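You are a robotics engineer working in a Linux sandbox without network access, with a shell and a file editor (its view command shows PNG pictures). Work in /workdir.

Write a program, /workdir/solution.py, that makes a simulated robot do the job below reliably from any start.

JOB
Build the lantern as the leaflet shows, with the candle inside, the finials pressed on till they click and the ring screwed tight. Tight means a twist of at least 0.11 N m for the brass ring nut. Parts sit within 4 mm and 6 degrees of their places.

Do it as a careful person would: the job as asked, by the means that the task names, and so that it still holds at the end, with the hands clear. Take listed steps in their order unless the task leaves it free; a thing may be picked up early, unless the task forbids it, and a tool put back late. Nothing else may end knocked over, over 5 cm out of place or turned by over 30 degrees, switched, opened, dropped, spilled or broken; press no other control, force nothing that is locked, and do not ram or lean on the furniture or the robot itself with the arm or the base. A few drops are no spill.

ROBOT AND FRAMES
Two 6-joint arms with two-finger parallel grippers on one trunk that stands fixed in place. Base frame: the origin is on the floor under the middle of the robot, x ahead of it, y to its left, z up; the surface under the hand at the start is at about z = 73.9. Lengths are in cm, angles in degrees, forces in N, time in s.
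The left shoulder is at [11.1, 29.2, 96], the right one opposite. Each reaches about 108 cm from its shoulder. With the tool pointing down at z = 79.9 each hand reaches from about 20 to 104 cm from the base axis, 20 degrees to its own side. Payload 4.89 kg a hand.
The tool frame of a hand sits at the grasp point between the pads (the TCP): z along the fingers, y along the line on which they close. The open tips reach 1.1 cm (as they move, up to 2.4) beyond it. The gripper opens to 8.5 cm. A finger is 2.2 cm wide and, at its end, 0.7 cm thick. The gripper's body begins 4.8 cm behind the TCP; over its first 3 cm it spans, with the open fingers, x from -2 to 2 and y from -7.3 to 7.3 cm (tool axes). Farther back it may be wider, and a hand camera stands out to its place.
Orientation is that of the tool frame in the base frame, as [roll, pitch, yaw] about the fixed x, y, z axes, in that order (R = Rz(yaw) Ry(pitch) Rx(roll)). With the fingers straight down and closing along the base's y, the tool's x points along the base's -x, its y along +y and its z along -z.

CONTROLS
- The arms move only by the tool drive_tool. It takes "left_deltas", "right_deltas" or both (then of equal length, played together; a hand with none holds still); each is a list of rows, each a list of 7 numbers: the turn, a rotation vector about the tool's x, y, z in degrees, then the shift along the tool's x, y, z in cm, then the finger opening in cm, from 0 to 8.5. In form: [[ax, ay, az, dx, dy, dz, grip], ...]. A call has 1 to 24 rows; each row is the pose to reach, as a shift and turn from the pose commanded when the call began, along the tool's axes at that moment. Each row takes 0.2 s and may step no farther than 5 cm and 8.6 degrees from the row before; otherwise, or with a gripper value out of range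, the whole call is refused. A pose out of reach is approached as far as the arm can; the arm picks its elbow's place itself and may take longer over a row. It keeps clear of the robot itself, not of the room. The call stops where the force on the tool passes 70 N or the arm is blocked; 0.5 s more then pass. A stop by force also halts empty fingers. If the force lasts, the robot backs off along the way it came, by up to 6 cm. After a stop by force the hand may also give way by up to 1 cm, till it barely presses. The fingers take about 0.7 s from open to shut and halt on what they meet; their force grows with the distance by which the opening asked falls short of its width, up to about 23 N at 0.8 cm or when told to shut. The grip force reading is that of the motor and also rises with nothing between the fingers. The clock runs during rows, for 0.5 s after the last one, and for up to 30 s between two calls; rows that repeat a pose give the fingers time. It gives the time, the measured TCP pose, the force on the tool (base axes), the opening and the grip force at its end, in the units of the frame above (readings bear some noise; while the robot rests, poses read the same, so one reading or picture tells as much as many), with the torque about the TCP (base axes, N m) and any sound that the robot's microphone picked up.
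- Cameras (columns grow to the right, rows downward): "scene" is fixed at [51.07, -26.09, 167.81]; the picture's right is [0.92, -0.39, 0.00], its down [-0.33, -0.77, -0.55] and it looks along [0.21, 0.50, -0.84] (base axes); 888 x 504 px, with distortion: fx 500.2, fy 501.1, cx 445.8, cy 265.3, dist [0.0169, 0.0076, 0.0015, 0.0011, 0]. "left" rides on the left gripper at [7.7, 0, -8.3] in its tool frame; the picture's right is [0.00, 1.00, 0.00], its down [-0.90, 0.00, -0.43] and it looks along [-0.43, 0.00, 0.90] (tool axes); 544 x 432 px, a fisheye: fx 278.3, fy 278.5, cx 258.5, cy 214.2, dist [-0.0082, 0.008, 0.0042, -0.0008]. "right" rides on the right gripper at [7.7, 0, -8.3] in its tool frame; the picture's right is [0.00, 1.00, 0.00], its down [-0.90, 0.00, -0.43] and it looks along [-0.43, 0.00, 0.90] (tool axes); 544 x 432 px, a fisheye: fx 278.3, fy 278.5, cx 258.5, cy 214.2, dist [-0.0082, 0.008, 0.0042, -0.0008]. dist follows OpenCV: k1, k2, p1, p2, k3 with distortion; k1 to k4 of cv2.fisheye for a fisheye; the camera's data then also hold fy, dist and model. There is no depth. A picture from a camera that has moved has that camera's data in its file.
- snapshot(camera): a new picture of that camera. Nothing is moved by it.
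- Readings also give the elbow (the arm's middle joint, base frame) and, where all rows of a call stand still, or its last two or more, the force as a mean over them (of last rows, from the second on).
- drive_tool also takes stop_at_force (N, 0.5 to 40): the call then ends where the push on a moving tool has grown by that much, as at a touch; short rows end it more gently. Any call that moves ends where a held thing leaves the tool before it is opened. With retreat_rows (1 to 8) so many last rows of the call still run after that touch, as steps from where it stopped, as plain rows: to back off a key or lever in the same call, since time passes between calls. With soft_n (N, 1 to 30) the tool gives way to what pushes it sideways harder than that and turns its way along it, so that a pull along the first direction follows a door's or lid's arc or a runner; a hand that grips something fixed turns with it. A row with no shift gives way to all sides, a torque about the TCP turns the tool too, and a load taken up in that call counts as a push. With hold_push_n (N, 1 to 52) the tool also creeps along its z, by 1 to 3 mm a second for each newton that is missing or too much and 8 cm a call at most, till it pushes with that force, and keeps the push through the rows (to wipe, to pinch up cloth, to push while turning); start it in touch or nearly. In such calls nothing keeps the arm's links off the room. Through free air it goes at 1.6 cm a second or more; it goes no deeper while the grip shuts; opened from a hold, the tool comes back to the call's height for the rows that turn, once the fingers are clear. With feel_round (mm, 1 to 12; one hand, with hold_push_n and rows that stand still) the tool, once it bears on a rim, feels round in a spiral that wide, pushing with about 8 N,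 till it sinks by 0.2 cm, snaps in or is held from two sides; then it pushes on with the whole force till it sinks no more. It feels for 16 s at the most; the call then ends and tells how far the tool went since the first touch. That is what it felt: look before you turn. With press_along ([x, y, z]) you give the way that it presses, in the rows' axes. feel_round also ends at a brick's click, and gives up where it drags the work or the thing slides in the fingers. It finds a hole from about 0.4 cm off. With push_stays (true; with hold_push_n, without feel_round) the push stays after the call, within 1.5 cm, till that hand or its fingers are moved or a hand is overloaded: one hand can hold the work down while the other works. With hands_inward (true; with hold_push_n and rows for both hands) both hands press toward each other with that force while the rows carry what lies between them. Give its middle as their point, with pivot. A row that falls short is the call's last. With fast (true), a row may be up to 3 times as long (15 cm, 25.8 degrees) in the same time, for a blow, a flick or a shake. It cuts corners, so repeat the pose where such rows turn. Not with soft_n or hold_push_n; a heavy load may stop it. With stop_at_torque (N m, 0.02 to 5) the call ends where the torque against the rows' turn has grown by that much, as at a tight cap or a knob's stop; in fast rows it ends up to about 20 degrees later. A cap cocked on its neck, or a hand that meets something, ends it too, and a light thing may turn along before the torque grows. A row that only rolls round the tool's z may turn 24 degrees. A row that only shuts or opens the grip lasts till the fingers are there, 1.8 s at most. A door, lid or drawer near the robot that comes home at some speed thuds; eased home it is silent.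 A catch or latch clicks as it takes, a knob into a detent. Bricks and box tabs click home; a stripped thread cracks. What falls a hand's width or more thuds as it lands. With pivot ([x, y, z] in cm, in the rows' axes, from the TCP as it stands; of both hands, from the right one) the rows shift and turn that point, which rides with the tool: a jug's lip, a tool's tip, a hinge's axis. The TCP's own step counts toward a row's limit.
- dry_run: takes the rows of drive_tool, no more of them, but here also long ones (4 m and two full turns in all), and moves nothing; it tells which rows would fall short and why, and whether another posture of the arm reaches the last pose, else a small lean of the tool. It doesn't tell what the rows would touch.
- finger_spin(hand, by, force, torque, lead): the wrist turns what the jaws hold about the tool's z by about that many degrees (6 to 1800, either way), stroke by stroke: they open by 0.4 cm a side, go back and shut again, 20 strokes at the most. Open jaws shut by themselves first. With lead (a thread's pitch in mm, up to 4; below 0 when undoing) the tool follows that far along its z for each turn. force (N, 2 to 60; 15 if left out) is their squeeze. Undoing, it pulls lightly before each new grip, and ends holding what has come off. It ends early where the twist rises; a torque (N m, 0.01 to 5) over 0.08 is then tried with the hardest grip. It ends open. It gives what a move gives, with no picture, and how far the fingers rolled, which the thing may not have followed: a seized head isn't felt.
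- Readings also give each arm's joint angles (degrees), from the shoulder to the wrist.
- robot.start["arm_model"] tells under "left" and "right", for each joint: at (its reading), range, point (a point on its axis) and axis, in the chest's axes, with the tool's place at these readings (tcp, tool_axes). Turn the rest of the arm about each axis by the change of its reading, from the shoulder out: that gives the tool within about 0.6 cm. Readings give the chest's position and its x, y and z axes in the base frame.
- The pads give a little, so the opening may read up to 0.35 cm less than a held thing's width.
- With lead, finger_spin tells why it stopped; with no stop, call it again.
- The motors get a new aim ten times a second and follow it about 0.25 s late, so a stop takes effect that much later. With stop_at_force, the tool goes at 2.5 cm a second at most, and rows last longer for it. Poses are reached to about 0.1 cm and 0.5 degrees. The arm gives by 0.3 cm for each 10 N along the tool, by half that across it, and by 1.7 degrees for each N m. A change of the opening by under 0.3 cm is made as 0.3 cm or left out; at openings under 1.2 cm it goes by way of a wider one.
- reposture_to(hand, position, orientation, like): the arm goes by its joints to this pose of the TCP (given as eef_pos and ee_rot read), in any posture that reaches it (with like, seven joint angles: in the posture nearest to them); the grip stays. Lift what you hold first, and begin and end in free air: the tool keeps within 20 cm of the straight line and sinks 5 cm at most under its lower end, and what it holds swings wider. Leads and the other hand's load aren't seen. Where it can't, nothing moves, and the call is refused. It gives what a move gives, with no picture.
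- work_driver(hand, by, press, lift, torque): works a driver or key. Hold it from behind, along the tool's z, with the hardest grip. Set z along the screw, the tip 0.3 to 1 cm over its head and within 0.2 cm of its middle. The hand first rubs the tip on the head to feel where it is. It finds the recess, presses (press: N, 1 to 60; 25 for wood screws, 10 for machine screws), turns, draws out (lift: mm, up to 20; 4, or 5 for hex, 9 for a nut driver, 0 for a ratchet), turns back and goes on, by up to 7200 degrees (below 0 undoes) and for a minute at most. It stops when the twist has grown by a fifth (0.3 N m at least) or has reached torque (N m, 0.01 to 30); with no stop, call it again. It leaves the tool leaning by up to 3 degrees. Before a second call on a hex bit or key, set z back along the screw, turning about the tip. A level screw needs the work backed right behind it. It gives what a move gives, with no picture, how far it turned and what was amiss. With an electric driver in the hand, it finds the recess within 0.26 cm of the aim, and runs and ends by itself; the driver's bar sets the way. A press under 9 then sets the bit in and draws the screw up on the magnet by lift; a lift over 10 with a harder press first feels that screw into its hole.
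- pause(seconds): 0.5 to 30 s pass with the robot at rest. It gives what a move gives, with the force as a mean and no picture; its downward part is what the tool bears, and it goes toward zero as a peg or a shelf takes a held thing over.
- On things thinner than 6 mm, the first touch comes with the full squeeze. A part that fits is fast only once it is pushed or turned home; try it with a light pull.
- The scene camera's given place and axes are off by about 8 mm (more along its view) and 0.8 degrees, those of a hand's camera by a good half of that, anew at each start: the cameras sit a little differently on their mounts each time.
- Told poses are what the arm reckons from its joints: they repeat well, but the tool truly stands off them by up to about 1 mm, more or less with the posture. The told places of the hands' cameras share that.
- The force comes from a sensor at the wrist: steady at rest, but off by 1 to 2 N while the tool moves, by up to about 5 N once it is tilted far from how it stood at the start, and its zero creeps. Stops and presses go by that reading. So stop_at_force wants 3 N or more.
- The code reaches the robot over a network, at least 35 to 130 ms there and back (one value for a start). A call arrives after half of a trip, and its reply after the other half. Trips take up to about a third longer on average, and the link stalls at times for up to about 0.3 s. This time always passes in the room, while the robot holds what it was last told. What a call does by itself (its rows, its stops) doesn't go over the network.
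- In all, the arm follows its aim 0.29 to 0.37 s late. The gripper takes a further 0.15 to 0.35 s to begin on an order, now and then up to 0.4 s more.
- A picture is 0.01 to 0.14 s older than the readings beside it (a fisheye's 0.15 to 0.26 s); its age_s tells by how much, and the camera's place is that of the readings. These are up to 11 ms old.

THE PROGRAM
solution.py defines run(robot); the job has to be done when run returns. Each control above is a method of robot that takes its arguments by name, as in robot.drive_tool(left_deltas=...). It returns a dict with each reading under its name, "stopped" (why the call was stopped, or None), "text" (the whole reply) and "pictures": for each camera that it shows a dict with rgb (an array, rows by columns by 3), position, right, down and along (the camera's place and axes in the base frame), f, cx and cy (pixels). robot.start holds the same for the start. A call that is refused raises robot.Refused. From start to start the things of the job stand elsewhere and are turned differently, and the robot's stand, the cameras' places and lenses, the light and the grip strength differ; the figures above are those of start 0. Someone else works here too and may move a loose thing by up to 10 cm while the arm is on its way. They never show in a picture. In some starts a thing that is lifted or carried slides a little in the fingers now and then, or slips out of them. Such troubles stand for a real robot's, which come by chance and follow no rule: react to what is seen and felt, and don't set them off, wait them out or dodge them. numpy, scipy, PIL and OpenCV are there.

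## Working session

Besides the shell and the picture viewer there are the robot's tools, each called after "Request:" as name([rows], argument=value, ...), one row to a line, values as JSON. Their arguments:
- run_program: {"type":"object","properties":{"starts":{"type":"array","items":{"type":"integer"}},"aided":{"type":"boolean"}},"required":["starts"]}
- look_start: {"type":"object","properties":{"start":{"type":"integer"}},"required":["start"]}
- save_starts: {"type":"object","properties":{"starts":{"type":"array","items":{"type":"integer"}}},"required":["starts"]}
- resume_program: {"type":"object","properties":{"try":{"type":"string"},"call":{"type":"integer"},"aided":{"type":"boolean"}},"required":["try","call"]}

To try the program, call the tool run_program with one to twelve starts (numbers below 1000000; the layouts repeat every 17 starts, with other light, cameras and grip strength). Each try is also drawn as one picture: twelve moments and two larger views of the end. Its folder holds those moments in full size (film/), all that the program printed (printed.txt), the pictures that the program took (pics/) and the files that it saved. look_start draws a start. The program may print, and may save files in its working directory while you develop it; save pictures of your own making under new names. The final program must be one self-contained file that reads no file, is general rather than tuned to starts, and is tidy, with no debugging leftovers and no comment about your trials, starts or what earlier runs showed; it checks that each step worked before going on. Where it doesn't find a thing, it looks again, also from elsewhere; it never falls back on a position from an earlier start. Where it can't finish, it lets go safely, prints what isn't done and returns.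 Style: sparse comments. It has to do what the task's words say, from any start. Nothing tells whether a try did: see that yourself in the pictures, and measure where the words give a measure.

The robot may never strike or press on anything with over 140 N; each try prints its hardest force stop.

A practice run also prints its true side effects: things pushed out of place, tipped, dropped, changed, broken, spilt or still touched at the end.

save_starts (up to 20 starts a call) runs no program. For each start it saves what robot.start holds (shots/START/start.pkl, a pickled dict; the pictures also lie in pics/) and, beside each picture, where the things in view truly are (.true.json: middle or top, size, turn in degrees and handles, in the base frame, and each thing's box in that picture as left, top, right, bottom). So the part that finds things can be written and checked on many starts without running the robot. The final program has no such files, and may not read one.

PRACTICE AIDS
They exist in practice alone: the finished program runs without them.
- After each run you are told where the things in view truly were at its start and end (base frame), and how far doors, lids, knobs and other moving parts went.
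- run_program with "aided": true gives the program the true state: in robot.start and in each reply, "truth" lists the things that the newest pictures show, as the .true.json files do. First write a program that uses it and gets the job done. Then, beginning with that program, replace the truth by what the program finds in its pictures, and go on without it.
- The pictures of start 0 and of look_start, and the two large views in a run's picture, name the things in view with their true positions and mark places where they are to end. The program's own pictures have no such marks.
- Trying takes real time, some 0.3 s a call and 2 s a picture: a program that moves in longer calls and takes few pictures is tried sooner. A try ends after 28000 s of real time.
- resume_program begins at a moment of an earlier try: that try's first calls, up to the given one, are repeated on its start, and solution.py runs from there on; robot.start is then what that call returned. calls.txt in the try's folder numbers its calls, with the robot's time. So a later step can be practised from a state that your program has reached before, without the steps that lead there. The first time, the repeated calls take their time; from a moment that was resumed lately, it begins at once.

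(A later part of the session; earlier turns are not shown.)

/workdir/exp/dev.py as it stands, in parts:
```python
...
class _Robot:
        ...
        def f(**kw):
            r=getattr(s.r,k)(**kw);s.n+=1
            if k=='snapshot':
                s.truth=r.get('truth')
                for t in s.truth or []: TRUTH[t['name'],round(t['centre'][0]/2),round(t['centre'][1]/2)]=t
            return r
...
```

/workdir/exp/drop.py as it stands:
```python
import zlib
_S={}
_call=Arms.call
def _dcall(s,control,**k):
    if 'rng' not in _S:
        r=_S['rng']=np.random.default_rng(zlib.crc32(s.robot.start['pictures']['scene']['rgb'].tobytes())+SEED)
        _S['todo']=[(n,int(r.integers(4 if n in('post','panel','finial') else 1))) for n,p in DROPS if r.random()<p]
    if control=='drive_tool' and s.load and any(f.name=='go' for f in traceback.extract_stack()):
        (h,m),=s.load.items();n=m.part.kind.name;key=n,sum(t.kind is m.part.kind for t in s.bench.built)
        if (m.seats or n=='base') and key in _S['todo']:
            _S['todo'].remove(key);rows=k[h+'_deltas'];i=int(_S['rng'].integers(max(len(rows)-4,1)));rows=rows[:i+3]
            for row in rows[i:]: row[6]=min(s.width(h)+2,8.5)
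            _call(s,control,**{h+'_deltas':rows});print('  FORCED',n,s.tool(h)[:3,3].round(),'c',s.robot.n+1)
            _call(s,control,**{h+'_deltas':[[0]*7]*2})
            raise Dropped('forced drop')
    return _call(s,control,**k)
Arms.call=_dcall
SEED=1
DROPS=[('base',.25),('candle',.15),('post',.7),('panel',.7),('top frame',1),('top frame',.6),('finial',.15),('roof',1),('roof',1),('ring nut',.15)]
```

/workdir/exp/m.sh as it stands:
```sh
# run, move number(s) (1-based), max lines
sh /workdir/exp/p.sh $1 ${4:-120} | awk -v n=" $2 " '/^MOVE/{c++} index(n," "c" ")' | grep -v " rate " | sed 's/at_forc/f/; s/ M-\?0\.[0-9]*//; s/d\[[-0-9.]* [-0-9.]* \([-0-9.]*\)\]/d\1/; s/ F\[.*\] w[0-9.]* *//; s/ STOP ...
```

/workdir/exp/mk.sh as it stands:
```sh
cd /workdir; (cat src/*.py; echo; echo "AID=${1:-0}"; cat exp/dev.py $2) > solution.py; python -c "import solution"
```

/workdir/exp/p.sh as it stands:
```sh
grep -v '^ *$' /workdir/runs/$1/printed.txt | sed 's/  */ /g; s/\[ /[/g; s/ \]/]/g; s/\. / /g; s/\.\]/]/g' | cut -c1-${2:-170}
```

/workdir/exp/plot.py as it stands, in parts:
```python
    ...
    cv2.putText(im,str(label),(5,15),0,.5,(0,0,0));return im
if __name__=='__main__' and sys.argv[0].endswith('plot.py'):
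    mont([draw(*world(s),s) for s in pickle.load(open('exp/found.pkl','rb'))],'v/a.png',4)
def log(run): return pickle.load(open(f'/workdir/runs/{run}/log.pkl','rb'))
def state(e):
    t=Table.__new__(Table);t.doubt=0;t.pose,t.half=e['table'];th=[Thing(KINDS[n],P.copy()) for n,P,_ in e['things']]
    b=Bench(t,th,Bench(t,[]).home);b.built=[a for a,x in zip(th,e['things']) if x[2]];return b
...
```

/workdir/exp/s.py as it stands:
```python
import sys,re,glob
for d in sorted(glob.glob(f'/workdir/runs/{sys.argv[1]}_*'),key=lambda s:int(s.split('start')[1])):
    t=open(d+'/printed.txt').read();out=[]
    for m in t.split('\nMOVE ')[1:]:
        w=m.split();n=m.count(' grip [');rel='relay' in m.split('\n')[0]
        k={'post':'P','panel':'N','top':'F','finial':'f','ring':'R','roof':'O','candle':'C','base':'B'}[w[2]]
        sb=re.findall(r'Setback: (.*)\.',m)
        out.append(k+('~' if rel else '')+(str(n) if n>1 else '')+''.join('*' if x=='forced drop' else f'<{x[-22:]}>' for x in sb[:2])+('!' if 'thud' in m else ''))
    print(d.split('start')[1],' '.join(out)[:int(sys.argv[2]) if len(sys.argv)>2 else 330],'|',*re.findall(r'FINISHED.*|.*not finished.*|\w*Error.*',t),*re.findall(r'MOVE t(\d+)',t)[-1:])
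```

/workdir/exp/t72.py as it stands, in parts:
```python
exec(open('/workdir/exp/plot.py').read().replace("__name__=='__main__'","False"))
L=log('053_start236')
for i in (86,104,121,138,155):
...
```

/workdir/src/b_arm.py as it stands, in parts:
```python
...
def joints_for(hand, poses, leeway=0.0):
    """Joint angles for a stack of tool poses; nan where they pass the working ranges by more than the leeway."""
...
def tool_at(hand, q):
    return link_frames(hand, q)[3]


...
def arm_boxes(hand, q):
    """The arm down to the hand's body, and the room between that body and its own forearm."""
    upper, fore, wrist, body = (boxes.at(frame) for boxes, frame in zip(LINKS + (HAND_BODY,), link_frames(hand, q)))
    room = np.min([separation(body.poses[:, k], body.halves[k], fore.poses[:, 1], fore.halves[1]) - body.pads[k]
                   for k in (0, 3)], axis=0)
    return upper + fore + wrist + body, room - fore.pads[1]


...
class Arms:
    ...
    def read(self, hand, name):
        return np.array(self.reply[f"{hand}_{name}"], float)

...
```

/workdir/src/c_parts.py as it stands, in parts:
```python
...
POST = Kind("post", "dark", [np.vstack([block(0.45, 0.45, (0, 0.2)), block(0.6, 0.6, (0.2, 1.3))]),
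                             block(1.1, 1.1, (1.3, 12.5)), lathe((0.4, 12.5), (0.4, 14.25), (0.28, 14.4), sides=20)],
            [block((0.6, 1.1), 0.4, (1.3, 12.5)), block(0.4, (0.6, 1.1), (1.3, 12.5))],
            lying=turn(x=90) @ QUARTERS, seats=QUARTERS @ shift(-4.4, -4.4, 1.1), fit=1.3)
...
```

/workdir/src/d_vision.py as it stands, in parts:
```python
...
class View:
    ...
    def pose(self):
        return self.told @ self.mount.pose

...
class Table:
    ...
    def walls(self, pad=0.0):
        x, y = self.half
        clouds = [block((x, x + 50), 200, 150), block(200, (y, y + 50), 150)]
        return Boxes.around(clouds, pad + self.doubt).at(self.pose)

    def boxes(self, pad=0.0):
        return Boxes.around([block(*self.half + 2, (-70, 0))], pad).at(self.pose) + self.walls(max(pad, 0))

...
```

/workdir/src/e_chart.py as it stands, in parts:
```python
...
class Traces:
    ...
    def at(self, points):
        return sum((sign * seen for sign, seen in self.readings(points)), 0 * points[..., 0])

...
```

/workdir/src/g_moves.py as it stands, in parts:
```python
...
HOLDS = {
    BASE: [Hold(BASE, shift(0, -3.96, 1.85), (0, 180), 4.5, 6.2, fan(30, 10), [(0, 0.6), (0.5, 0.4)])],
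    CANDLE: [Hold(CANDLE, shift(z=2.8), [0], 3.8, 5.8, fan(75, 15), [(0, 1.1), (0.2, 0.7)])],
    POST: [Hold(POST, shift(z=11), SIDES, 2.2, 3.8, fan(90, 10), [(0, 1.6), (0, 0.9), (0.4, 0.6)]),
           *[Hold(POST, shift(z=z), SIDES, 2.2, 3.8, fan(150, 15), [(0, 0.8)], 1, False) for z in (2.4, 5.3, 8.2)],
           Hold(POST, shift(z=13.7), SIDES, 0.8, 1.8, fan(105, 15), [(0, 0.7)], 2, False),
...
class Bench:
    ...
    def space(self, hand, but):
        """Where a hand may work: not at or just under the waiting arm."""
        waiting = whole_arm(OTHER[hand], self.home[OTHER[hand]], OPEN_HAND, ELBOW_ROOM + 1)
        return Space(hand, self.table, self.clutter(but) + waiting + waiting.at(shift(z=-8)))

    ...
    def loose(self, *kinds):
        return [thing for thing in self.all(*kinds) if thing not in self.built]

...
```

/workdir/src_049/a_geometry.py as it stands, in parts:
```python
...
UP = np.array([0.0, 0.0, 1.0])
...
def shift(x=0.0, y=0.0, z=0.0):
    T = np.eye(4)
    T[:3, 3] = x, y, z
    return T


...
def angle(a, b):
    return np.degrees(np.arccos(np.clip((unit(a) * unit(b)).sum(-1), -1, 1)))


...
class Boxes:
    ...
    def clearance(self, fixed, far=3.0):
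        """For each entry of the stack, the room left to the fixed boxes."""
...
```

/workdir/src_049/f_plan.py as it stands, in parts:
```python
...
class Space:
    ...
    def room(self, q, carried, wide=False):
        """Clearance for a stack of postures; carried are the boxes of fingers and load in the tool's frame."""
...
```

View /workdir/v/a.png

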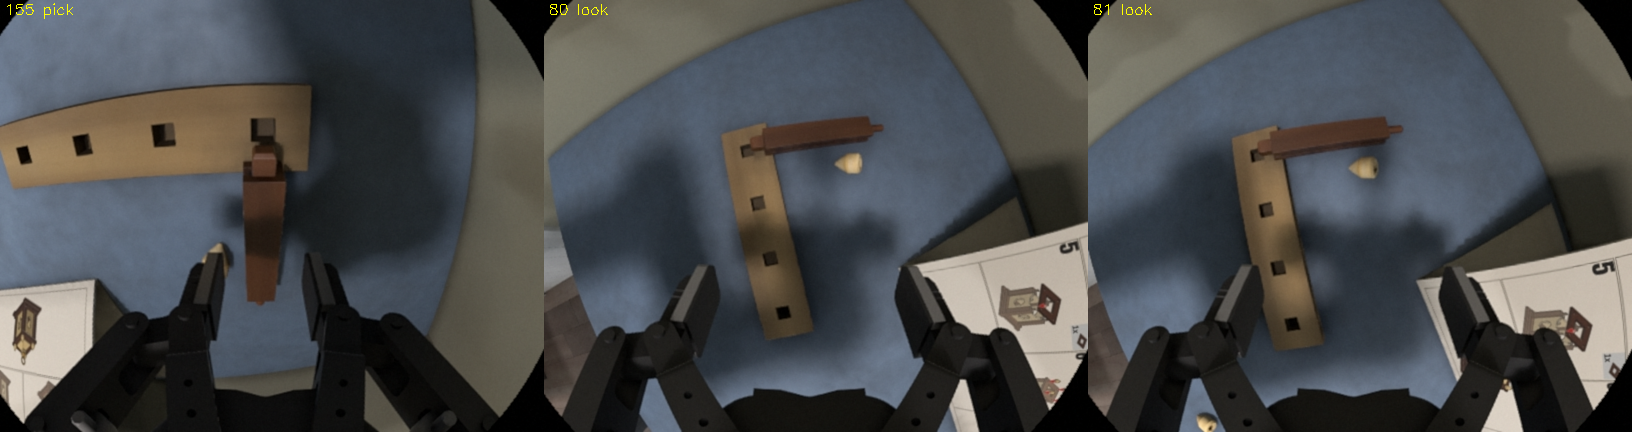

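```bash
cd /workdir && cat src/f_plan.py; grep -n -A14 "def walls" src/d_vision.py; cat > exp/t73.py <<'E'
exec(open('/workdir/exp/plot.py').read().replace("__name__=='__main__'","False"))
L=log('053_start236')
b=state(L[86]);part=b.loose(POST)[0];hand='left'
sp=b.space(hand,part)
for hi in (1,2):
  hold=HOLDS[POST][hi]
  for g in hold.poses:
    T=part.pose@g
    if abs(T[2,1])>.3 or angle(T[:3,2],-UP)>70: continue
    for TT,nm in((T,'at'),(shift(z=5)@T,'up')):
      q=joints_for(hand,TT[None])
      if np.isnan(q).any(): print(hi,nm,np.round(T[:3,2],2),np.round(T[:3,0],1),'noIK',np.round(joints_for(hand,TT,50)));break
      arm,own=arm_boxes(hand,q);f=hold.boxes.at(tool_at(hand,q))
      r={t.kind.name:(round(float(arm.clearance(t.boxes)[0]),1),round(float(f.clearance(t.boxes)[0]),1)) for t in b.things if t is not part}
      print(hi,nm,np.round(T[:3,2],2),np.round(T[:3,0],1),np.round(q[0]),'room',np.round(sp.room(q,hold.boxes),1),'own',np.round(own,1),'wall',np.round(arm.clearance(b.table.walls()),1),{k:v for k,v in r.items() if min(v)<1})
E
python exp/t73.py
```

```text
# ---------------------------------------------------------------- planning

LENS = np.array([7.7, 0.0, -8.3])
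LENS_BACK = np.array([0.0, 0.43, -0.9])  # from the fingers toward the wrist, in a hand camera's axes
OPEN_HAND = fingers(0, WIDE_OPEN).boxes
BERTH = 1.6  # kept from things while travelling
ELBOW_ROOM = 4.5  # kept from the other arm besides


def leanings(tilts, around, yaws):
    """Tool orientations that lean from straight down."""
    ways = [(tilt, way) for tilt in tilts for way in (range(0, 360, around) if tilt else [0])]
    return np.vstack([turn(z=way) @ turn(y=tilt) @ turns(2, np.arange(0.0, 360, yaws) - way) @ DOWN
                      for tilt, way in ways])


LEANINGS = leanings((0, 15, 30, 45, 60), 30, 30)


def aimed(orientations, point, target):
    """The tool poses that bring a point of the tool to the target."""
    poses = orientations.copy()
    poses[..., :3, 3] = target - orientations[..., :3, :3] @ point
    return poses


def effort(a, b):
    """Roughly the seconds that a move between two postures takes."""
    return norm((a - b) / [16, 22, 36, 60, 38, 40])


class Blocked(Failed):
    """The arm has no way to a pose."""


class Space:
    """Where one hand may go."""

    def __init__(self, hand, table, clutter):
        self.hand, self.floor = hand, table.height + 0.06
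        self.close = table.boxes(-1.0) + clutter.at(np.eye(4), 0.1)
        self.wide = table.boxes(BERTH) + clutter.at(np.eye(4), BERTH)

    def room(self, q, carried, wide=False):
        """Clearance for a stack of postures; carried are the boxes of fingers and load in the tool's frame."""
        room, good = np.full(len(q), -9.0), np.flatnonzero(~np.isnan(q[:, 0]))
        for part in np.array_split(good, len(good) // 400 + 1) if len(good) else ():
            body, own = arm_boxes(self.hand, q[part])
            body = body + carried.at(tool_at(self.hand, q[part]))
            lowest = (body.poses[..., 2, 3] - (abs(body.poses[..., 2, :3]) * body.halves).sum(-1) - body.pads).min(1)
            clear = body.clearance(self.wide if wide else self.close, 1.0)
            room[part] = np.where(lowest > self.floor, np.minimum(own, clear), np.minimum(clear, -1))
        return room

    def best(self, q, cost, carried, wide=True):
        """Indices of the free postures, the cheapest first."""
        order = np.argsort(cost)[:np.isfinite(cost).sum()]
        for first in range(0, len(order), 60):
            part = order[first:first + 60]
            yield from part[self.room(q[part], carried, wide) >= 0]

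    def raised(self, q):
        """Postures above this one, drawn toward the shoulder where the arm is too short."""
        tool = tool_at(self.hand, q)
        inward = unit((MIRROR[self.hand][:3, :3] @ SHOULDER - tool[:3, 3]) * [1, 1, 0])
        yield q
        for height in (3, 6, 10, 14, 19, 24, 30):
            tries = joints_for(self.hand, np.array([shift(*UP * height + inward * d) @ tool for d in range(0, 24, 2)]))
            yield from tries[abs(tries[:, 5] - q[5]) < 60][:1]

    def route(self, start, goal, carried, slack=0.3):
        """Postures that lead to the goal, using up more of the berth only where there is no other way."""
        ends = np.array([start, goal])
        tight, places = self.room(ends, carried, True), tool_at(self.hand, ends)[:, :3, 3]

        def free(a, b):
            q = np.linspace(a, b, 3 + int(14 * effort(a, b)))
            away = norm(tool_at(self.hand, q)[:, None, :3, 3] - places)
            return (self.room(q, carried, True) > np.minimum(tight + 0.15 * away - 0.3, -slack).min(1)).all()

        nodes = [start, goal, *list(self.raised(start))[1:], *list(self.raised(goal))[1:]]
        chance, known = np.random.default_rng(0), {}
        for extra in (0, 10, 20, 40, 60):
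            for share, height in chance.random((extra, 2)):
                q = start + share * (goal - start)
                aloft = [q[0], 15, 85, 110, 90, q[5]] + chance.uniform(-1, 1, 6) * [20, 25, 20, 30, 30, 15]
                q = np.clip(q + np.sqrt(height) * (aloft - q), JOINT_LOW + 3, JOINT_HIGH - 3)
                if self.room(q[None], carried, True)[0] > 0:
                    nodes.append(q)
            climb = np.maximum(tool_at(self.hand, np.array(nodes))[:, 2, 3] - places[:, 2].max(), 0)
            cost = effort(np.array(nodes)[:, None], np.array(nodes)) + 0.4 + (climb[:, None] ** 2 + climb ** 2) / 100
            while True:
                for (i, j), passable in known.items():
                    cost[i, j] = cost[j, i] = cost[i, j] * passable
                before = dijkstra(cost, indices=1, return_predecessors=True)[1]
                if before[0] < 0:
                    break
                path = [0]
                while path[-1] != 1:
                    path.append(before[path[-1]])
                legs = [leg for leg in zip(path, path[1:]) if leg not in known]
                if all(known.setdefault((i, j), free(nodes[i], nodes[j])) for i, j in legs):
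                    return [nodes[i] for i in path]
        if slack < 1:
            return self.route(start, goal, carried, slack=1.1)
        raise Blocked(f"no free way for the {self.hand} arm")
151:    def walls(self, pad=0.0):
152-        x, y = self.half
153-        clouds = [block((x, x + 50), 200, 150), block(200, (y, y + 50), 150)]
154-        return Boxes.around(clouds, pad + self.doubt).at(self.pose)
155-
156-    def boxes(self, pad=0.0):
157-        return Boxes.around([block(*self.half + 2, (-70, 0))], pad).at(self.pose) + self.walls(max(pad, 0))
158-
159-    def grid(self, step):
160-        x, y = self.half
161-        return np.array([self.pose @ shift(a, b) for a in np.arange(-x, x, step) for b in np.arange(-y, y, step)])
162-
163-    def inset(self, points):
164-        """How far points lie inside the table's edges."""
165-        return (self.half - abs(apply(inv(self.pose), points)[..., :2])).min(-1)
1 at [ 0.74 -0.23 -0.64] [-0.6  0.2 -0.8] [-13.  64.  76. 186.  67. -21.] room [-5.4] own [3.9] wall [-5.4] {'post rack': (3.0, -0.1)}
1 up [ 0.74 -0.23 -0.64] [-0.6  0.2 -0.8] [-13.  58.  78. 182.  67. -21.] room [-5.4] own [4.1] wall [-5.4] {}
1 at [ 0.55 -0.17 -0.81] [-0.8  0.3 -0.6] [-11.  60.  71. 163.  74. -24.] room [-4.1] own [4.8] wall [-4.1] {'post rack': (3.0, -0.2)}
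1 up [ 0.55 -0.17 -0.81] [-0.8  0.3 -0.6] [-11.  56.  71. 159.  74. -24.] room [-4.1] own [4.8] wall [-4.1] {}
1 at [ 0.34 -0.1  -0.94] [-0.9  0.3 -0.4] [ -9.  61.  59. 139.  81. -25.] room [-2.9] own [5.1] wall [-2.9] {'post rack': (3.0, -0.3)}
1 up [ 0.34 -0.1  -0.94] [-0.9  0.3 -0.4] [ -9.  58.  58. 134.  81. -25.] room [-2.9] own [5.1] wall [-2.9] {}
1 at [ 0.09 -0.03 -1.  ] [-0.9  0.3 -0.1] [ -7.  68.  38. 111.  88. -25.] room [-1.7] own [5.2] wall [-1.7] {'post rack': (3.0, -0.0)}
1 up [ 0.09 -0.03 -1.  ] [-0.9  0.3 -0.1] [ -7.  66.  36. 107.  88. -25.] room [-1.7] own [5.2] wall [-1.7] {}
1 at [-0.15  0.06 -0.99] [-0.9  0.3  0.2] noIK [nan nan nan nan nan nan]
1 at [-0.39  0.13 -0.91] [-0.9  0.3  0.4] noIK [nan nan nan nan nan nan]
1 at [-0.6   0.2  -0.77] [-0.7  0.2  0.6] noIK [nan nan nan nan nan nan]
1 at [-0.77  0.25 -0.58] [-0.6  0.2  0.8] noIK [nan nan nan nan nan nan]
1 at [-0.89  0.29 -0.35] [ 0.3 -0.1 -0.9] noIK [nan nan nan nan nan nan]
1 at [-0.77  0.25 -0.58] [ 0.6 -0.2 -0.8] noIK [nan nan nan nan nan nan]
1 at [-0.6   0.2  -0.77] [ 0.7 -0.2 -0.6] noIK [nan nan nan nan nan nan]
1 at [-0.39  0.13 -0.91] [ 0.9 -0.3 -0.4] noIK [nan nan nan nan nan nan]
1 at [-0.15  0.06 -0.99] [ 0.9 -0.3 -0.2] noIK [nan nan nan nan nan nan]
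1 at [ 0.09 -0.03 -1.  ] [ 0.9 -0.3  0.1] [ -7.  68.  38. 111.  88. 155.] room [-1.7] own [5.2] wall [-1.7] {'post rack': (3.0, -0.0)}
1 up [ 0.09 -0.03 -1.  ] [ 0.9 -0.3  0.1] [ -7.  66.  36. 107.  88. 155.] room [-1.7] own [5.2] wall [-1.7] {}
1 at [ 0.34 -0.1  -0.94] [ 0.9 -0.3  0.4] [ -9.  61.  59. 139.  81. 155.] room [-2.9] own [5.1] wall [-2.9] {'post rack': (3.0, -0.3)}
1 up [ 0.34 -0.1  -0.94] [ 0.9 -0.3  0.4] [ -9.  58.  58. 134.  81. 155.] room [-2.9] own [5.1] wall [-2.9] {}
1 at [ 0.55 -0.17 -0.81] [ 0.8 -0.3  0.6] [-11.  60.  71. 163.  74. 156.] room [-4.1] own [4.8] wall [-4.1] {'post rack': (3.0, -0.2)}
1 up [ 0.55 -0.17 -0.81] [ 0.8 -0.3  0.6] [-11.  56.  71. 159.  74. 156.] room [-4.1] own [4.8] wall [-4.1] {}
1 at [ 0.74 -0.23 -0.64] [ 0.6 -0.2  0.8] [-13.  64.  76. 186.  67. 159.] room [-5.4] own [3.9] wall [-5.4] {'post rack': (3.0, -0.1)}
1 up [ 0.74 -0.23 -0.64] [ 0.6 -0.2  0.8] [-13.  58.  78. 182.  67. 159.] room [-5.4] own [4.1] wall [-5.4] {}
2 at [ 0.74 -0.23 -0.64] [-0.6  0.2 -0.8] [-12.  67.  69. 183.  68. -20.] room [-4.9] own [4.1] wall [-4.9] {}
2 up [ 0.74 -0.23 -0.64] [-0.6  0.2 -0.8] [-12.  62.  71. 179.  68. -20.] room [-4.9] own [4.2] wall [-4.9] {}
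2 at [ 0.55 -0.17 -0.81] [-0.8  0.3 -0.6] [-10.  64.  63. 160.  75. -23.] room [-3.7] own [4.9] wall [-3.7] {}
2 up [ 0.55 -0.17 -0.81] [-0.8  0.3 -0.6] [-10.  59.  64. 156.  75. -23.] room [-3.7] own [4.9] wall [-3.7] {}
2 at [ 0.34 -0.1  -0.94] [-0.9  0.3 -0.4] [ -8.  66.  50. 135.  81. -24.] room [-2.5] own [5.1] wall [-2.5] {}
2 up [ 0.34 -0.1  -0.94] [-0.9  0.3 -0.4] [ -8.  62.  49. 130.  81. -24.] room [-2.5] own [5.1] wall [-2.5] {}
2 at [ 0.09 -0.03 -1.  ] [-0.9  0.3 -0.1] [ -6.  76.  23. 104.  88. -24.] room [-1.2] own [5.2] wall [-1.2] {}
2 up [ 0.09 -0.03 -1.  ] [-0.9  0.3 -0.1] [ -6.  74.  20.  99.  88. -24.] room [-1.2] own [5.2] wall [-1.2] {}
2 at [-0.15  0.06 -0.99] [-0.9  0.3  0.2] noIK [nan nan nan nan nan nan]
2 at [-0.39  0.13 -0.91] [-0.9  0.3  0.4] noIK [nan nan nan nan nan nan]
2 at [-0.6   0.2  -0.77] [-0.7  0.2  0.6] noIK [nan nan nan nan nan nan]
2 at [-0.77  0.25 -0.58] [-0.6  0.2  0.8] noIK [nan nan nan nan nan nan]
2 at [-0.89  0.29 -0.35] [-0.3  0.1  0.9] noIK [nan nan nan nan nan nan]
2 at [-0.89  0.29 -0.35] [ 0.3 -0.1 -0.9] noIK [nan nan nan nan nan nan]
2 at [-0.77  0.25 -0.58] [ 0.6 -0.2 -0.8] noIK [nan nan nan nan nan nan]
2 at [-0.6   0.2  -0.77] [ 0.7 -0.2 -0.6] noIK [nan nan nan nan nan nan]
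2 at [-0.39  0.13 -0.91] [ 0.9 -0.3 -0.4] noIK [nan nan nan nan nan nan]
2 at [-0.15  0.06 -0.99] [ 0.9 -0.3 -0.2] noIK [nan nan nan nan nan nan]
2 at [ 0.09 -0.03 -1.  ] [ 0.9 -0.3  0.1] [ -6.  76.  23. 104.  88. 156.] room [-1.2] own [5.2] wall [-1.2] {}
2 up [ 0.09 -0.03 -1.  ] [ 0.9 -0.3  0.1] [ -6.  74.  20.  99.  88. 156.] room [-1.2] own [5.2] wall [-1.2] {}
2 at [ 0.34 -0.1  -0.94] [ 0.9 -0.3  0.4] [ -8.  66.  50. 135.  81. 156.] room [-2.5] own [5.1] wall [-2.5] {}
2 up [ 0.34 -0.1  -0.94] [ 0.9 -0.3  0.4] [ -8.  62.  49. 130.  81. 156.] room [-2.5] own [5.1] wall [-2.5] {}
2 at [ 0.55 -0.17 -0.81] [ 0.8 -0.3  0.6] [-10.  64.  63. 160.  75. 157.] room [-3.7] own [4.9] wall [-3.7] {}
2 up [ 0.55 -0.17 -0.81] [ 0.8 -0.3  0.6] [-10.  59.  64. 156.  75. 157.] room [-3.7] own [4.9] wall [-3.7] {}
2 at [ 0.74 -0.23 -0.64] [ 0.6 -0.2  0.8] [-12.  67.  69. 183.  68. 160.] room [-4.9] own [4.1] wall [-4.9] {}
2 up [ 0.74 -0.23 -0.64] [ 0.6 -0.2  0.8] [-12.  62.  71. 179.  68. 160.] room [-4.9] own [4.2] wall [-4.9] {}
```

```bash
cd /workdir && sh exp/mk.sh 0 exp/drop.py && cp -r src src_054
```

```text
(no output)
```

Request:
run_program(starts=[237,238,240,241,242,243], aided=true)

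```text
start 237: the program ran to its end; ended at 1186 s after 522 calls; force stops 0; side effects: la post2 on the floor; picture: runs/054_start237/film.png
truly, at the start (base frame, cm): lantern base middle [93.4, 21.7, 74.3], turned 0.0 degrees; grooved post middle [96.7, 53.5, 80.8], turned -102.0 degrees; lantern panel middle [90.2, -8.3, 79.2], turned 2.0 degrees; grooved post middle [95.5, 48.0, 80.8], turned 78.0 degrees; lantern panel middle [90.3, -12.9, 79.2], turned 2.0 degrees; grooved post middle [94.4, 42.5, 80.8], turned -12.0 degrees; lantern panel middle [90.4, -17.5, 79.2], turned 2.0 degrees; grooved post middle [93.3, 37.0, 80.8], turned 168.0 degrees; lantern panel middle [90.6, -22.1, 79.2], turned 2.0 degrees; battery candle middle [78.7, 33.4, 75.9], turned -10.0 degrees; top frame middle [74.4, 9.6, 73.6], turned 20.0 degrees; lantern roof middle [95.4, 5.3, 76.2], turned -113.0 degrees; pointed finial middle [78.3, 48.1, 74.0], turned -53.0 degrees; pointed finial middle [77.3, 55.9, 74.0], turned 27.0 degrees; pointed finial middle [72.6, 26.5, 74.0], turned 137.0 degrees; pointed finial middle [83.4, 35.2, 74.0], turned 110.0 degrees
truly, at the end (base frame, cm): lantern base middle [75.9, -8.3, 74.3], turned 89.0 degrees; grooved post middle [80.2, -12.8, 81.4], turned 88.0 degrees; lantern panel middle [90.2, -8.3, 79.2], turned 2.0 degrees; grooved post middle [71.6, -3.8, 81.4], turned -91.0 degrees; lantern panel middle [90.3, -12.9, 79.2], turned 2.0 degrees; grooved post middle [36.7, -16.4, 0.2], turned 164.0 degrees; lantern panel middle [90.4, -17.5, 79.2], turned 2.0 degrees; grooved post middle [80.4, -4.0, 81.4], turned 179.0 degrees; lantern panel middle [90.6, -22.1, 79.2], turned 2.0 degrees; battery candle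 middle [76.0, -8.3, 76.9], turned -26.0 degrees; top frame middle [74.4, 9.6, 73.6], turned 20.0 degrees; lantern roof middle [95.4, 5.3, 76.2], turned -113.0 degrees; pointed finial middle [78.3, 48.1, 74.0], turned -53.0 degrees; pointed finial middle [77.3, 55.9, 74.0], turned 27.0 degrees; pointed finial middle [72.6, 26.5, 74.0], turned 137.0 degrees; pointed finial middle [83.4, 35.2, 74.0], turned 110.0 degrees

start 238: the program ran to its end; ended at 1891 s after 913 calls; force stops 0; side effects: la finial3 on the floor; picture: runs/054_start238/film.png
truly, at the start (base frame, cm): lantern base middle [85.6, 26.2, 74.9], turned -173.0 degrees; grooved post middle [81.6, 58.8, 81.4], turned -79.0 degrees; lantern panel middle [89.0, 12.6, 79.8], turned 15.0 degrees; grooved post middle [82.7, 53.3, 81.4], turned 101.0 degrees; lantern panel middle [90.1, 8.1, 79.8], turned 15.0 degrees; grooved post middle [83.7, 47.8, 81.4], turned 11.0 degrees; lantern panel middle [91.3, 3.7, 79.8], turned 15.0 degrees; grooved post middle [84.8, 42.3, 81.4], turned -169.0 degrees; lantern panel middle [92.4, -0.8, 79.8], turned 15.0 degrees; battery candle middle [70.1, 14.2, 76.5], turned -36.0 degrees; top frame middle [74.2, 1.7, 74.2], turned 113.0 degrees; lantern roof middle [79.9, -15.0, 76.7], turned -82.0 degrees; pointed finial middle [70.2, 38.0, 74.5], turned 72.0 degrees; pointed finial middle [63.5, 46.0, 74.5], turned -179.0 degrees; pointed finial middle [74.7, 42.6, 74.5], turned -131.0 degrees; pointed finial middle [68.6, 57.2, 74.5], turned 92.0 degrees
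truly, at the end (base frame, cm): lantern base middle [71.2, 19.5, 74.9], turned -129.0 degrees; grooved post middle [64.9, 18.8, 82.0], turned -38.0 degrees; lantern panel middle [74.6, 16.7, 81.6], turned 51.0 degrees; grooved post middle [71.8, 13.3, 82.0], turned 51.0 degrees; lantern panel middle [73.9, 22.8, 81.6], turned -39.0 degrees; grooved post middle [70.4, 25.6, 82.0], turned -129.0 degrees; lantern panel middle [68.4, 16.0, 81.6], turned -39.0 degrees; grooved post middle [77.3, 20.1, 82.0], turned 141.0 degrees; lantern panel middle [67.6, 22.3, 81.6], turned 51.0 degrees; battery candle middle [71.1, 19.5, 77.5], turned 99.0 degrees; top frame middle [71.2, 19.4, 87.8], turned -129.0 degrees; lantern roof middle [79.9, -15.0, 76.7], turned -82.0 degrees; pointed finial middle [77.3, 20.1, 89.7], turned 55.0 degrees; pointed finial middle [70.4, 25.6, 89.7], turned 75.0 degrees; pointed finial middle [71.8, 13.3, 89.7], turned -134.0 degrees; brass ring nut middle [70.7, 73.5, 74.4], turned -164.0 degrees

start 240: the program ran to its end; ended at 1417 s after 586 calls; force stops 0; side effects: none; picture: runs/054_start240/film.png
truly, at the start (base frame, cm): lantern base middle [79.9, -3.1, 76.0], turned 14.0 degrees; grooved post middle [82.4, 32.4, 82.5], turned -72.0 degrees; lantern panel middle [86.5, -29.4, 80.9], turned -26.0 degrees; grooved post middle [84.2, 27.1, 82.5], turned 108.0 degrees; lantern panel middle [84.5, -33.6, 80.9], turned -26.0 degrees; grooved post middle [85.9, 21.8, 82.5], turned 18.0 degrees; lantern panel middle [82.5, -37.7, 80.9], turned -26.0 degrees; grooved post middle [87.7, 16.5, 82.5], turned -162.0 degrees; lantern panel middle [80.5, -41.9, 80.9], turned -26.0 degrees; battery candle middle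 [59.0, -18.5, 77.6], turned 170.0 degrees; top frame middle [68.5, -25.1, 75.3], turned 168.0 degrees; lantern roof middle [61.6, -39.9, 77.8], turned 104.0 degrees; pointed finial middle [72.3, 11.5, 75.6], turned -97.0 degrees; pointed finial middle [60.6, -2.1, 75.6], turned 112.0 degrees; pointed finial middle [100.1, 34.9, 75.6], turned 148.0 degrees; pointed finial middle [90.8, 7.9, 75.6], turned -3.0 degrees
truly, at the end (base frame, cm): lantern base middle [79.9, -2.9, 76.0], turned 14.0 degrees; grooved post middle [85.2, -6.1, 83.1], turned 102.0 degrees; lantern panel middle [84.2, -1.8, 82.7], turned 105.0 degrees; grooved post middle [74.5, 0.3, 83.1], turned -74.0 degrees; lantern panel middle [81.0, -7.2, 82.7], turned 15.0 degrees; grooved post middle [76.7, -8.3, 83.1], turned 15.0 degrees; lantern panel middle [75.6, -4.0, 82.7], turned -75.0 degrees; grooved post middle [83.1, 2.5, 83.1], turned -165.0 degrees; lantern panel middle [78.9, 1.4, 82.7], turned 14.0 degrees; battery candle middle [79.9, -2.9, 78.6], turned 117.0 degrees; top frame middle [79.9, -2.9, 88.9], turned 14.0 degrees; lantern roof middle [79.9, -2.9, 91.6], turned 16.0 degrees; pointed finial middle [74.5, 0.3, 90.7], turned 89.0 degrees; pointed finial middle [85.2, -6.1, 90.7], turned -130.0 degrees; pointed finial middle [76.7, -8.3, 90.7], turned -103.0 degrees; pointed finial middle [83.1, 2.5, 90.7], turned 111.0 degrees

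start 241: the program ran to its end; ended at 2163 s after 925 calls; force stops 0; side effects: none; picture: runs/054_start241/film.png
truly, at the start (base frame, cm): lantern base middle [88.0, 6.3, 76.1], turned 83.0 degrees; grooved post middle [89.2, 48.1, 82.6], turned -97.0 degrees; lantern panel middle [92.1, -12.5, 81.0], turned -3.0 degrees; grooved post middle [88.5, 42.6, 82.6], turned 83.0 degrees; lantern panel middle [91.9, -17.1, 81.0], turned -3.0 degrees; grooved post middle [87.9, 37.0, 82.6], turned -7.0 degrees; lantern panel middle [91.7, -21.7, 81.0], turned -3.0 degrees; grooved post middle [87.2, 31.5, 82.6], turned 173.0 degrees; lantern panel middle [91.5, -26.3, 81.0], turned -3.0 degrees; battery candle middle [74.0, 19.6, 77.7], turned 51.0 degrees; top frame middle [74.8, -14.6, 75.4], turned -158.0 degrees; lantern roof middle [75.6, -36.0, 77.9], turned -92.0 degrees; pointed finial middle [78.9, 35.7, 75.7], turned -48.0 degrees; pointed finial middle [74.3, 39.0, 75.7], turned -111.0 degrees; pointed finial middle [97.4, 49.7, 75.7], turned 89.0 degrees; pointed finial middle [84.8, 23.0, 75.7], turned 137.0 degrees
truly, at the end (base frame, cm): lantern base middle [70.0, 13.3, 76.1], turned -50.0 degrees; grooved post middle [69.4, 7.1, 83.2], turned 40.0 degrees; lantern panel middle [67.1, 16.6, 82.8], turned -139.0 degrees; grooved post middle [70.4, 19.5, 83.2], turned -140.0 degrees; lantern panel middle [66.6, 10.4, 82.8], turned 131.0 degrees; grooved post middle [63.7, 13.7, 83.2], turned -50.0 degrees; lantern panel middle [72.9, 10.0, 82.8], turned -139.0 degrees; grooved post middle [76.2, 12.8, 83.2], turned 131.0 degrees; lantern panel middle [73.3, 16.2, 82.8], turned -49.0 degrees; battery candle middle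 [70.0, 13.4, 78.7], turned -45.0 degrees; top frame middle [70.0, 13.3, 89.0], turned 41.0 degrees; lantern roof middle [76.8, -38.7, 76.9], turned 96.0 degrees; pointed finial middle [70.4, 19.5, 90.9], turned 179.0 degrees; pointed finial middle [63.7, 13.7, 90.9], turned -164.0 degrees; pointed finial middle [69.4, 7.1, 90.9], turned -161.0 degrees; pointed finial middle [76.2, 12.8, 90.9], turned -41.0 degrees

start 242: the program ran to its end; ended at 1130 s after 515 calls; force stops 0; side effects: la frame on the floor; picture: runs/054_start242/film.png
truly, at the start (base frame, cm): lantern base middle [80.1, 9.6, 75.0], turned -135.0 degrees; grooved post middle [90.0, 41.6, 81.5], turned -101.0 degrees; lantern panel middle [86.2, -12.6, 79.9], turned -1.0 degrees; grooved post middle [89.0, 36.1, 81.5], turned 79.0 degrees; lantern panel middle [86.1, -17.2, 79.9], turned -1.0 degrees; grooved post middle [87.9, 30.6, 81.5], turned -11.0 degrees; lantern panel middle [86.0, -21.8, 79.9], turned -1.0 degrees; grooved post middle [86.8, 25.1, 81.5], turned 169.0 degrees; lantern panel middle [86.0, -26.4, 79.9], turned -1.0 degrees; battery candle middle [98.8, 33.7, 76.6], turned 133.0 degrees; top frame middle [71.3, -8.8, 74.3], turned 176.0 degrees; lantern roof middle [69.1, -28.4, 76.9], turned 71.0 degrees; pointed finial middle [74.0, 50.4, 74.7], turned 119.0 degrees; pointed finial middle [67.2, 54.3, 74.7], turned -82.0 degrees; pointed finial middle [77.4, 39.4, 74.7], turned 39.0 degrees; pointed finial middle [72.2, 26.8, 74.7], turned 137.0 degrees
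truly, at the end (base frame, cm): lantern base middle [69.4, 9.3, 75.0], turned 176.0 degrees; grooved post middle [73.5, 4.7, 82.1], turned 87.0 degrees; lantern panel middle [65.0, 9.6, 81.7], turned 86.0 degrees; grooved post middle [64.8, 5.2, 82.1], turned -4.0 degrees; lantern panel middle [69.8, 13.7, 81.7], turned 177.0 degrees; grooved post middle [74.2, 13.5, 82.1], turned 177.0 degrees; lantern panel middle [69.2, 5.0, 81.7], turned 177.0 degrees; grooved post middle [65.3, 14.0, 82.1], turned -92.0 degrees; lantern panel middle [73.8, 9.1, 81.7], turned 86.0 degrees; battery candle middle [69.4, 9.3, 77.6], turned -18.0 degrees; top frame middle [-10.0, 41.2, 0.3], turned 34.0 degrees; lantern roof middle [69.1, -28.4, 76.9], turned 71.0 degrees; pointed finial middle [74.0, 50.4, 74.7], turned 119.0 degrees; pointed finial middle [67.2, 54.3, 74.7], turned -82.0 degrees; pointed finial middle [77.4, 39.4, 74.7], turned 39.0 degrees; pointed finial middle [72.2, 26.8, 74.7], turned 137.0 degrees

start 243: the program ran to its end; ended at 1654 s after 756 calls; force stops 0; side effects: la roof on the floor; picture: runs/054_start243/film.png
truly, at the start (base frame, cm): lantern base middle [90.3, 11.9, 74.5], turned -91.0 degrees; grooved post middle [94.6, 47.5, 81.0], turned -107.0 degrees; lantern panel middle [93.4, -11.4, 79.4], turned 6.0 degrees; grooved post middle [93.0, 42.2, 81.0], turned 73.0 degrees; lantern panel middle [93.8, -16.0, 79.4], turned 6.0 degrees; grooved post middle [91.4, 36.8, 81.0], turned -17.0 degrees; lantern panel middle [94.3, -20.5, 79.4], turned 6.0 degrees; grooved post middle [89.8, 31.4, 81.0], turned 163.0 degrees; lantern panel middle [94.7, -25.1, 79.4], turned 6.0 degrees; battery candle middle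 [86.3, 0.0, 76.1], turned 166.0 degrees; top frame middle [72.5, 2.2, 73.8], turned 21.0 degrees; lantern roof middle [80.6, -21.6, 76.4], turned 13.0 degrees; pointed finial middle [72.2, 14.9, 74.1], turned 148.0 degrees; pointed finial middle [75.3, 44.1, 74.1], turned 22.0 degrees; pointed finial middle [83.6, 40.7, 74.1], turned 25.0 degrees; pointed finial middle [81.5, 22.6, 74.1], turned 137.0 degrees
truly, at the end (base frame, cm): lantern base middle [75.1, -15.7, 74.5], turned 180.0 degrees; grooved post middle [79.6, -11.3, 81.6], turned 179.0 degrees; lantern panel middle [70.7, -15.7, 81.2], turned -90.0 degrees; grooved post middle [70.7, -20.1, 81.6], turned 1.0 degrees; lantern panel middle [75.2, -20.1, 81.2], turned 1.0 degrees; grooved post middle [70.8, -11.3, 81.6], turned -90.0 degrees; lantern panel middle [75.2, -11.3, 81.2], turned 0.0 degrees; grooved post middle [79.5, -20.1, 81.6], turned 86.0 degrees; lantern panel middle [79.6, -15.6, 81.2], turned -90.0 degrees; battery candle middle [75.2, -15.7, 77.1], turned -88.0 degrees; top frame middle [75.1, -15.6, 87.4], turned -89.0 degrees; pointed finial middle [79.5, -20.1, 89.3], turned -131.0 degrees; pointed finial middle [70.8, -11.3, 89.3], turned -171.0 degrees; pointed finial middle [70.7, -20.1, 89.3], turned -82.0 degrees; pointed finial middle [79.6, -11.3, 89.3], turned 114.0 degrees; brass ring nut middle [68.9, 34.7, 74.0], turned 156.0 degrees
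```

```bash
cd /workdir && python exp/s.py 054 420; for s in 237 238 240 241 242 243; do echo == $s; grep -E "FORCED" runs/054_start$s/printed.txt | sed 's/.*FORCED//' | tr '\n' ';'; echo; done
```

```text
237 B~ C P P P* P~ P<not stayed in its seat>! P<e brought to its place><e brought to its place> | FINISHED ['1 x post to place'] 1186.3 505
238 C~ B~ C* C~ C23< candle does not go in> C P* P P P5 P N N N N F* F* F f2 f2 f* f3<e brought to its place><e brought to its place> | FINISHED ['1 x finial to place'] 1890.5 1233
240 C P P P P* P2 N N N N F* F f2 f~ f2 f~ f f2 f~ f2 O* O~ O* O~ O R~ R2 | FINISHED [] 1412.8 1182
241 C~ B~ C P P P P* P N N N N F* F* F f2 f2 f2 f~ f2 O* O* R~ R< has come off its stud><e brought to its place> | FINISHED ['1 x ring nut to place'] 2155.6 1026
242 B~* B~ C P P P P<ped out of the fingers> P N N N N F*<e brought to its place> | FINISHED ['1 x top frame to place'] 1120.5 603
243 O~ B~ C P P* P~ P~ P P P N N* N N N F* F f2 f2 f2 f~ f2 O*<e brought to its place> | FINISHED ['1 x roof to place'] 1653.5 1040
== 237
 post [82.  8. 90.] c 111;
== 238
 candle [72. 17. 83.] c 83; post [78. 21. 90.] c 263; top frame [70.  0. 95.] c 452; top frame [69. 14. 94.] c 472; finial [67. 38. 85.] c 561;
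== 240
 post [82. 17. 92.] c 107; top frame [ 64. -24.  96.] c 236; roof [ 80.  -3. 101.] c 398; roof [ 66. -20. 101.] c 440;
== 241
 post [71. 21. 94.] c 128; top frame [76. -4. 96.] c 250; top frame [78. -0. 96.] c 270; roof [ 77. -31.  97.] c 406; roof [ 76. -33.  96.] c 426;
== 242
 base [76.  8. 82.] c 53; top frame [66.  7. 94.] c 268;
== 243
 post [ 80. -11.  90.] c 103; panel [ 92. -16.  98.] c 243; top frame [ 75. -11.  94.] c 305; roof [ 78. -21.  99.] c 459;
```

```bash
cd /workdir && sh exp/m.sh 054_start237 "5 6 7" 40 | cut -c1-200; sh exp/m.sh 054_start238 "3 4 5" 22 | cut -c1-200;  grep -n -A16 "FORCED roof" runs/054_start241/printed.txt | tail -18 | cut -c1-160
```

```text
MOVE t254.5 c103 post left cost 3.6 lean 0/0 [94 43 81]->[72 -4 74] 
 #32 place [-0.06 0.01 -0] 0.8 [0.71]
 FORCED post [82 8 90] c 111
Setback: forced drop.
 ident post [83.1 2.8 74.2] 0.0 0.74
 ident post [84 2 74.2] 0.0 0.72
 fallen post [83.1 2.9 74.8] [0.55 -0.83 -0.11] 0.75 42
SEARCHED 333.3 46 missing []
MOVE t333.3 c140 post left cost 12.2 lean 7/0 [83 3 75]->[96 18 74] relay
 #46 place [-0.1 0.04 0] 0.1 [0.71] f4! d0.21 z75.69
MOVE t360.9 c150 post right cost 6.6 lean 40/50 [88 18 74]->[72 -4 74] 
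 #47 place [0.03 -0.07 -0] 0.5 [0.77]
 #48 grip [-0.11 0.06 0.06][-0.2 0.3 -0.2] [0.53]  L [0.09 -0.1 0.02] 0.4 0.9 0.0 f4! d0.63 z86.54 f7! d0.64 z86.55 f10! d0.63 z86.54 d0 z86.54thud d-0.04 z93.50thud, thud
 #49 seated False [0.38] [0.09 0.11 -0] 1.1
 seated False [0.18] [0.2 0.34 -0.03] 0.9
Setback: the post has not stayed in its seat.
SEARCHED 505.4 75 missing ['post']
MOVE t199.2 c75 candle left cost 4.0 lean 0/0 [69 -15 76]->[71 20 75] 
 #24 place [0.1 0.06 -0] 0.0 [0.9]
 FORCED candle [72 17 83] c 83
Setback: forced drop.
 ident candle [78.7 12.5 75.5] 0.0 0.87
 ident candle [77 13.2 75.5] 0.0 0.85
SEARCHED 252.9 34 missing []
MOVE t252.9 c104 candle right cost 8.9 lean 15/15 [77 13 76]->[69 -12 76] relay
 #34 place [0.28 -0.08 -0] 0.2 [0.78] f4! d0.29 z77.13
MOVE t286.4 c116 candle right cost 7.0 lean 30/60 [69 -15 76]->[71 20 75] 
 #35 place [-0.04 0.04 -0] 0.2 [0.64]
 #36 grip [-0.12 -0.06 0.18][-0.2 0.9 -0.4] [0.77]  L [0.1 0.07 0.05] 0.0 0.9 0.9 f4! d1.93 z80.31
 #37 grip [0.02 0.02 -0.01][-0 0 -0] [0.77]  L [0.02 0.01 0.01] 0.0 0.87 0.87 f4! d1.46 z80.33
 grip [-0.04 0.01 0.04][0.1 -0.1 0.1] [0.77] 4.23 felt [0.01 0.02 -0.05] f4! d1.89 z80.32
 #38 grip [0.04 0.02 0.01][0 -0 0] [0.78] 4.23 L [0.01 0.01 0.02] 0.0 0.91 0.91 f4! d1.91 z80.32
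 #39 grip [-0.05 -0.03 -0.01][-0 0 -0] [0.77] 4.23 L [-0.02 -0.04 -0] 0.0 0.89 0.89 f4! d1.86 z80.30
 #40 grip [0.01 0.01 -0.01][0.1 -0.1 0.1] [0.77] 4.23 L [-0.07 0.02 -0] 0.2 0.9 0.9 f4! d1.9 z80.33
 #41 grip [0 0.01 0][-0 0 -0.1] [0.77] 4.23 L [0.08 -0.01 0] 0.2 0.9 0.9 f4! d1.87 z80.30
 #42 grip [0.03 -0 -0.01][0 0 0] [0.77] 4.23 L [0 0.02 0.02] 0.0 0.9 0.9 f4! d1.88 z80.31
 #43 grip [-0.02 0.01 0.01][-0 0 -0.1] [0.77] 4.23 L [0 -0.01 -0.01] 0.0 0.88 0.88 f4! d1.86 z80.30
 #44 grip [-0 -0.02 -0][0 -0 0] [0.77] 4.23 L [-0 0.03 0] 0.1 0.9 0.9 f4! d1.87 z80.31
 #45 grip [0.02 -0 -0.01][0 -0 0] [0.77] 4.23 L [-0 -0.01 0.03] 0.1 0.86 0.86 f4! d1.86 z80.31
170-  #99  place [-0.01  0.01  0.  ] 0.1 [0.78]
171:  FORCED roof [ 76. -33.  96.] c 426
172-Setback: forced drop.
173-  ident roof [ 76.7 -38.8  76.9] -0.5 0.88
174-SEARCHED 991.9 109 missing []
175-
176-MOVE t991.9 c447 ring nut left cost 10.1 lean 45/56 [70. -0. 76.]->[ 71. -11.  76.] relay
177-  #109  place [-0.04 -0.24 -0.  ] 1.6 [0.45]
178-   c457 at_forc4 STOP d[0.02 0.04 1.54] z77.14 F[0. 3. 1.] M-0.39 w2.29 
179-
180-MOVE t1026.9 c459 ring nut left cost 3.5 lean 0/0 [ 71. -11.  77.]->[70. 13. 95.] 
181-  #110  place [-0.13  0.06 -0.  ] 1.3 [0.49]
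182-  #111  grip [0.03 0.01 0.22][-0.   0.1 -0. ] [0.93] 
183-  lantern [ 0.   -0.15  0.02] 0.1 0.98 0.2
184-  felt [0. 0. 0.]
185-   c474 push_n10,at_torq0.07  d[ 0.03  0.05 -8.01] z90.91 F[ 0.  0. -1.] M0.02 w0.56 
186-Setback: the ring has come off its stud.
187-  ident post [70.6 21.7 82.1] 1.0 0.63
```

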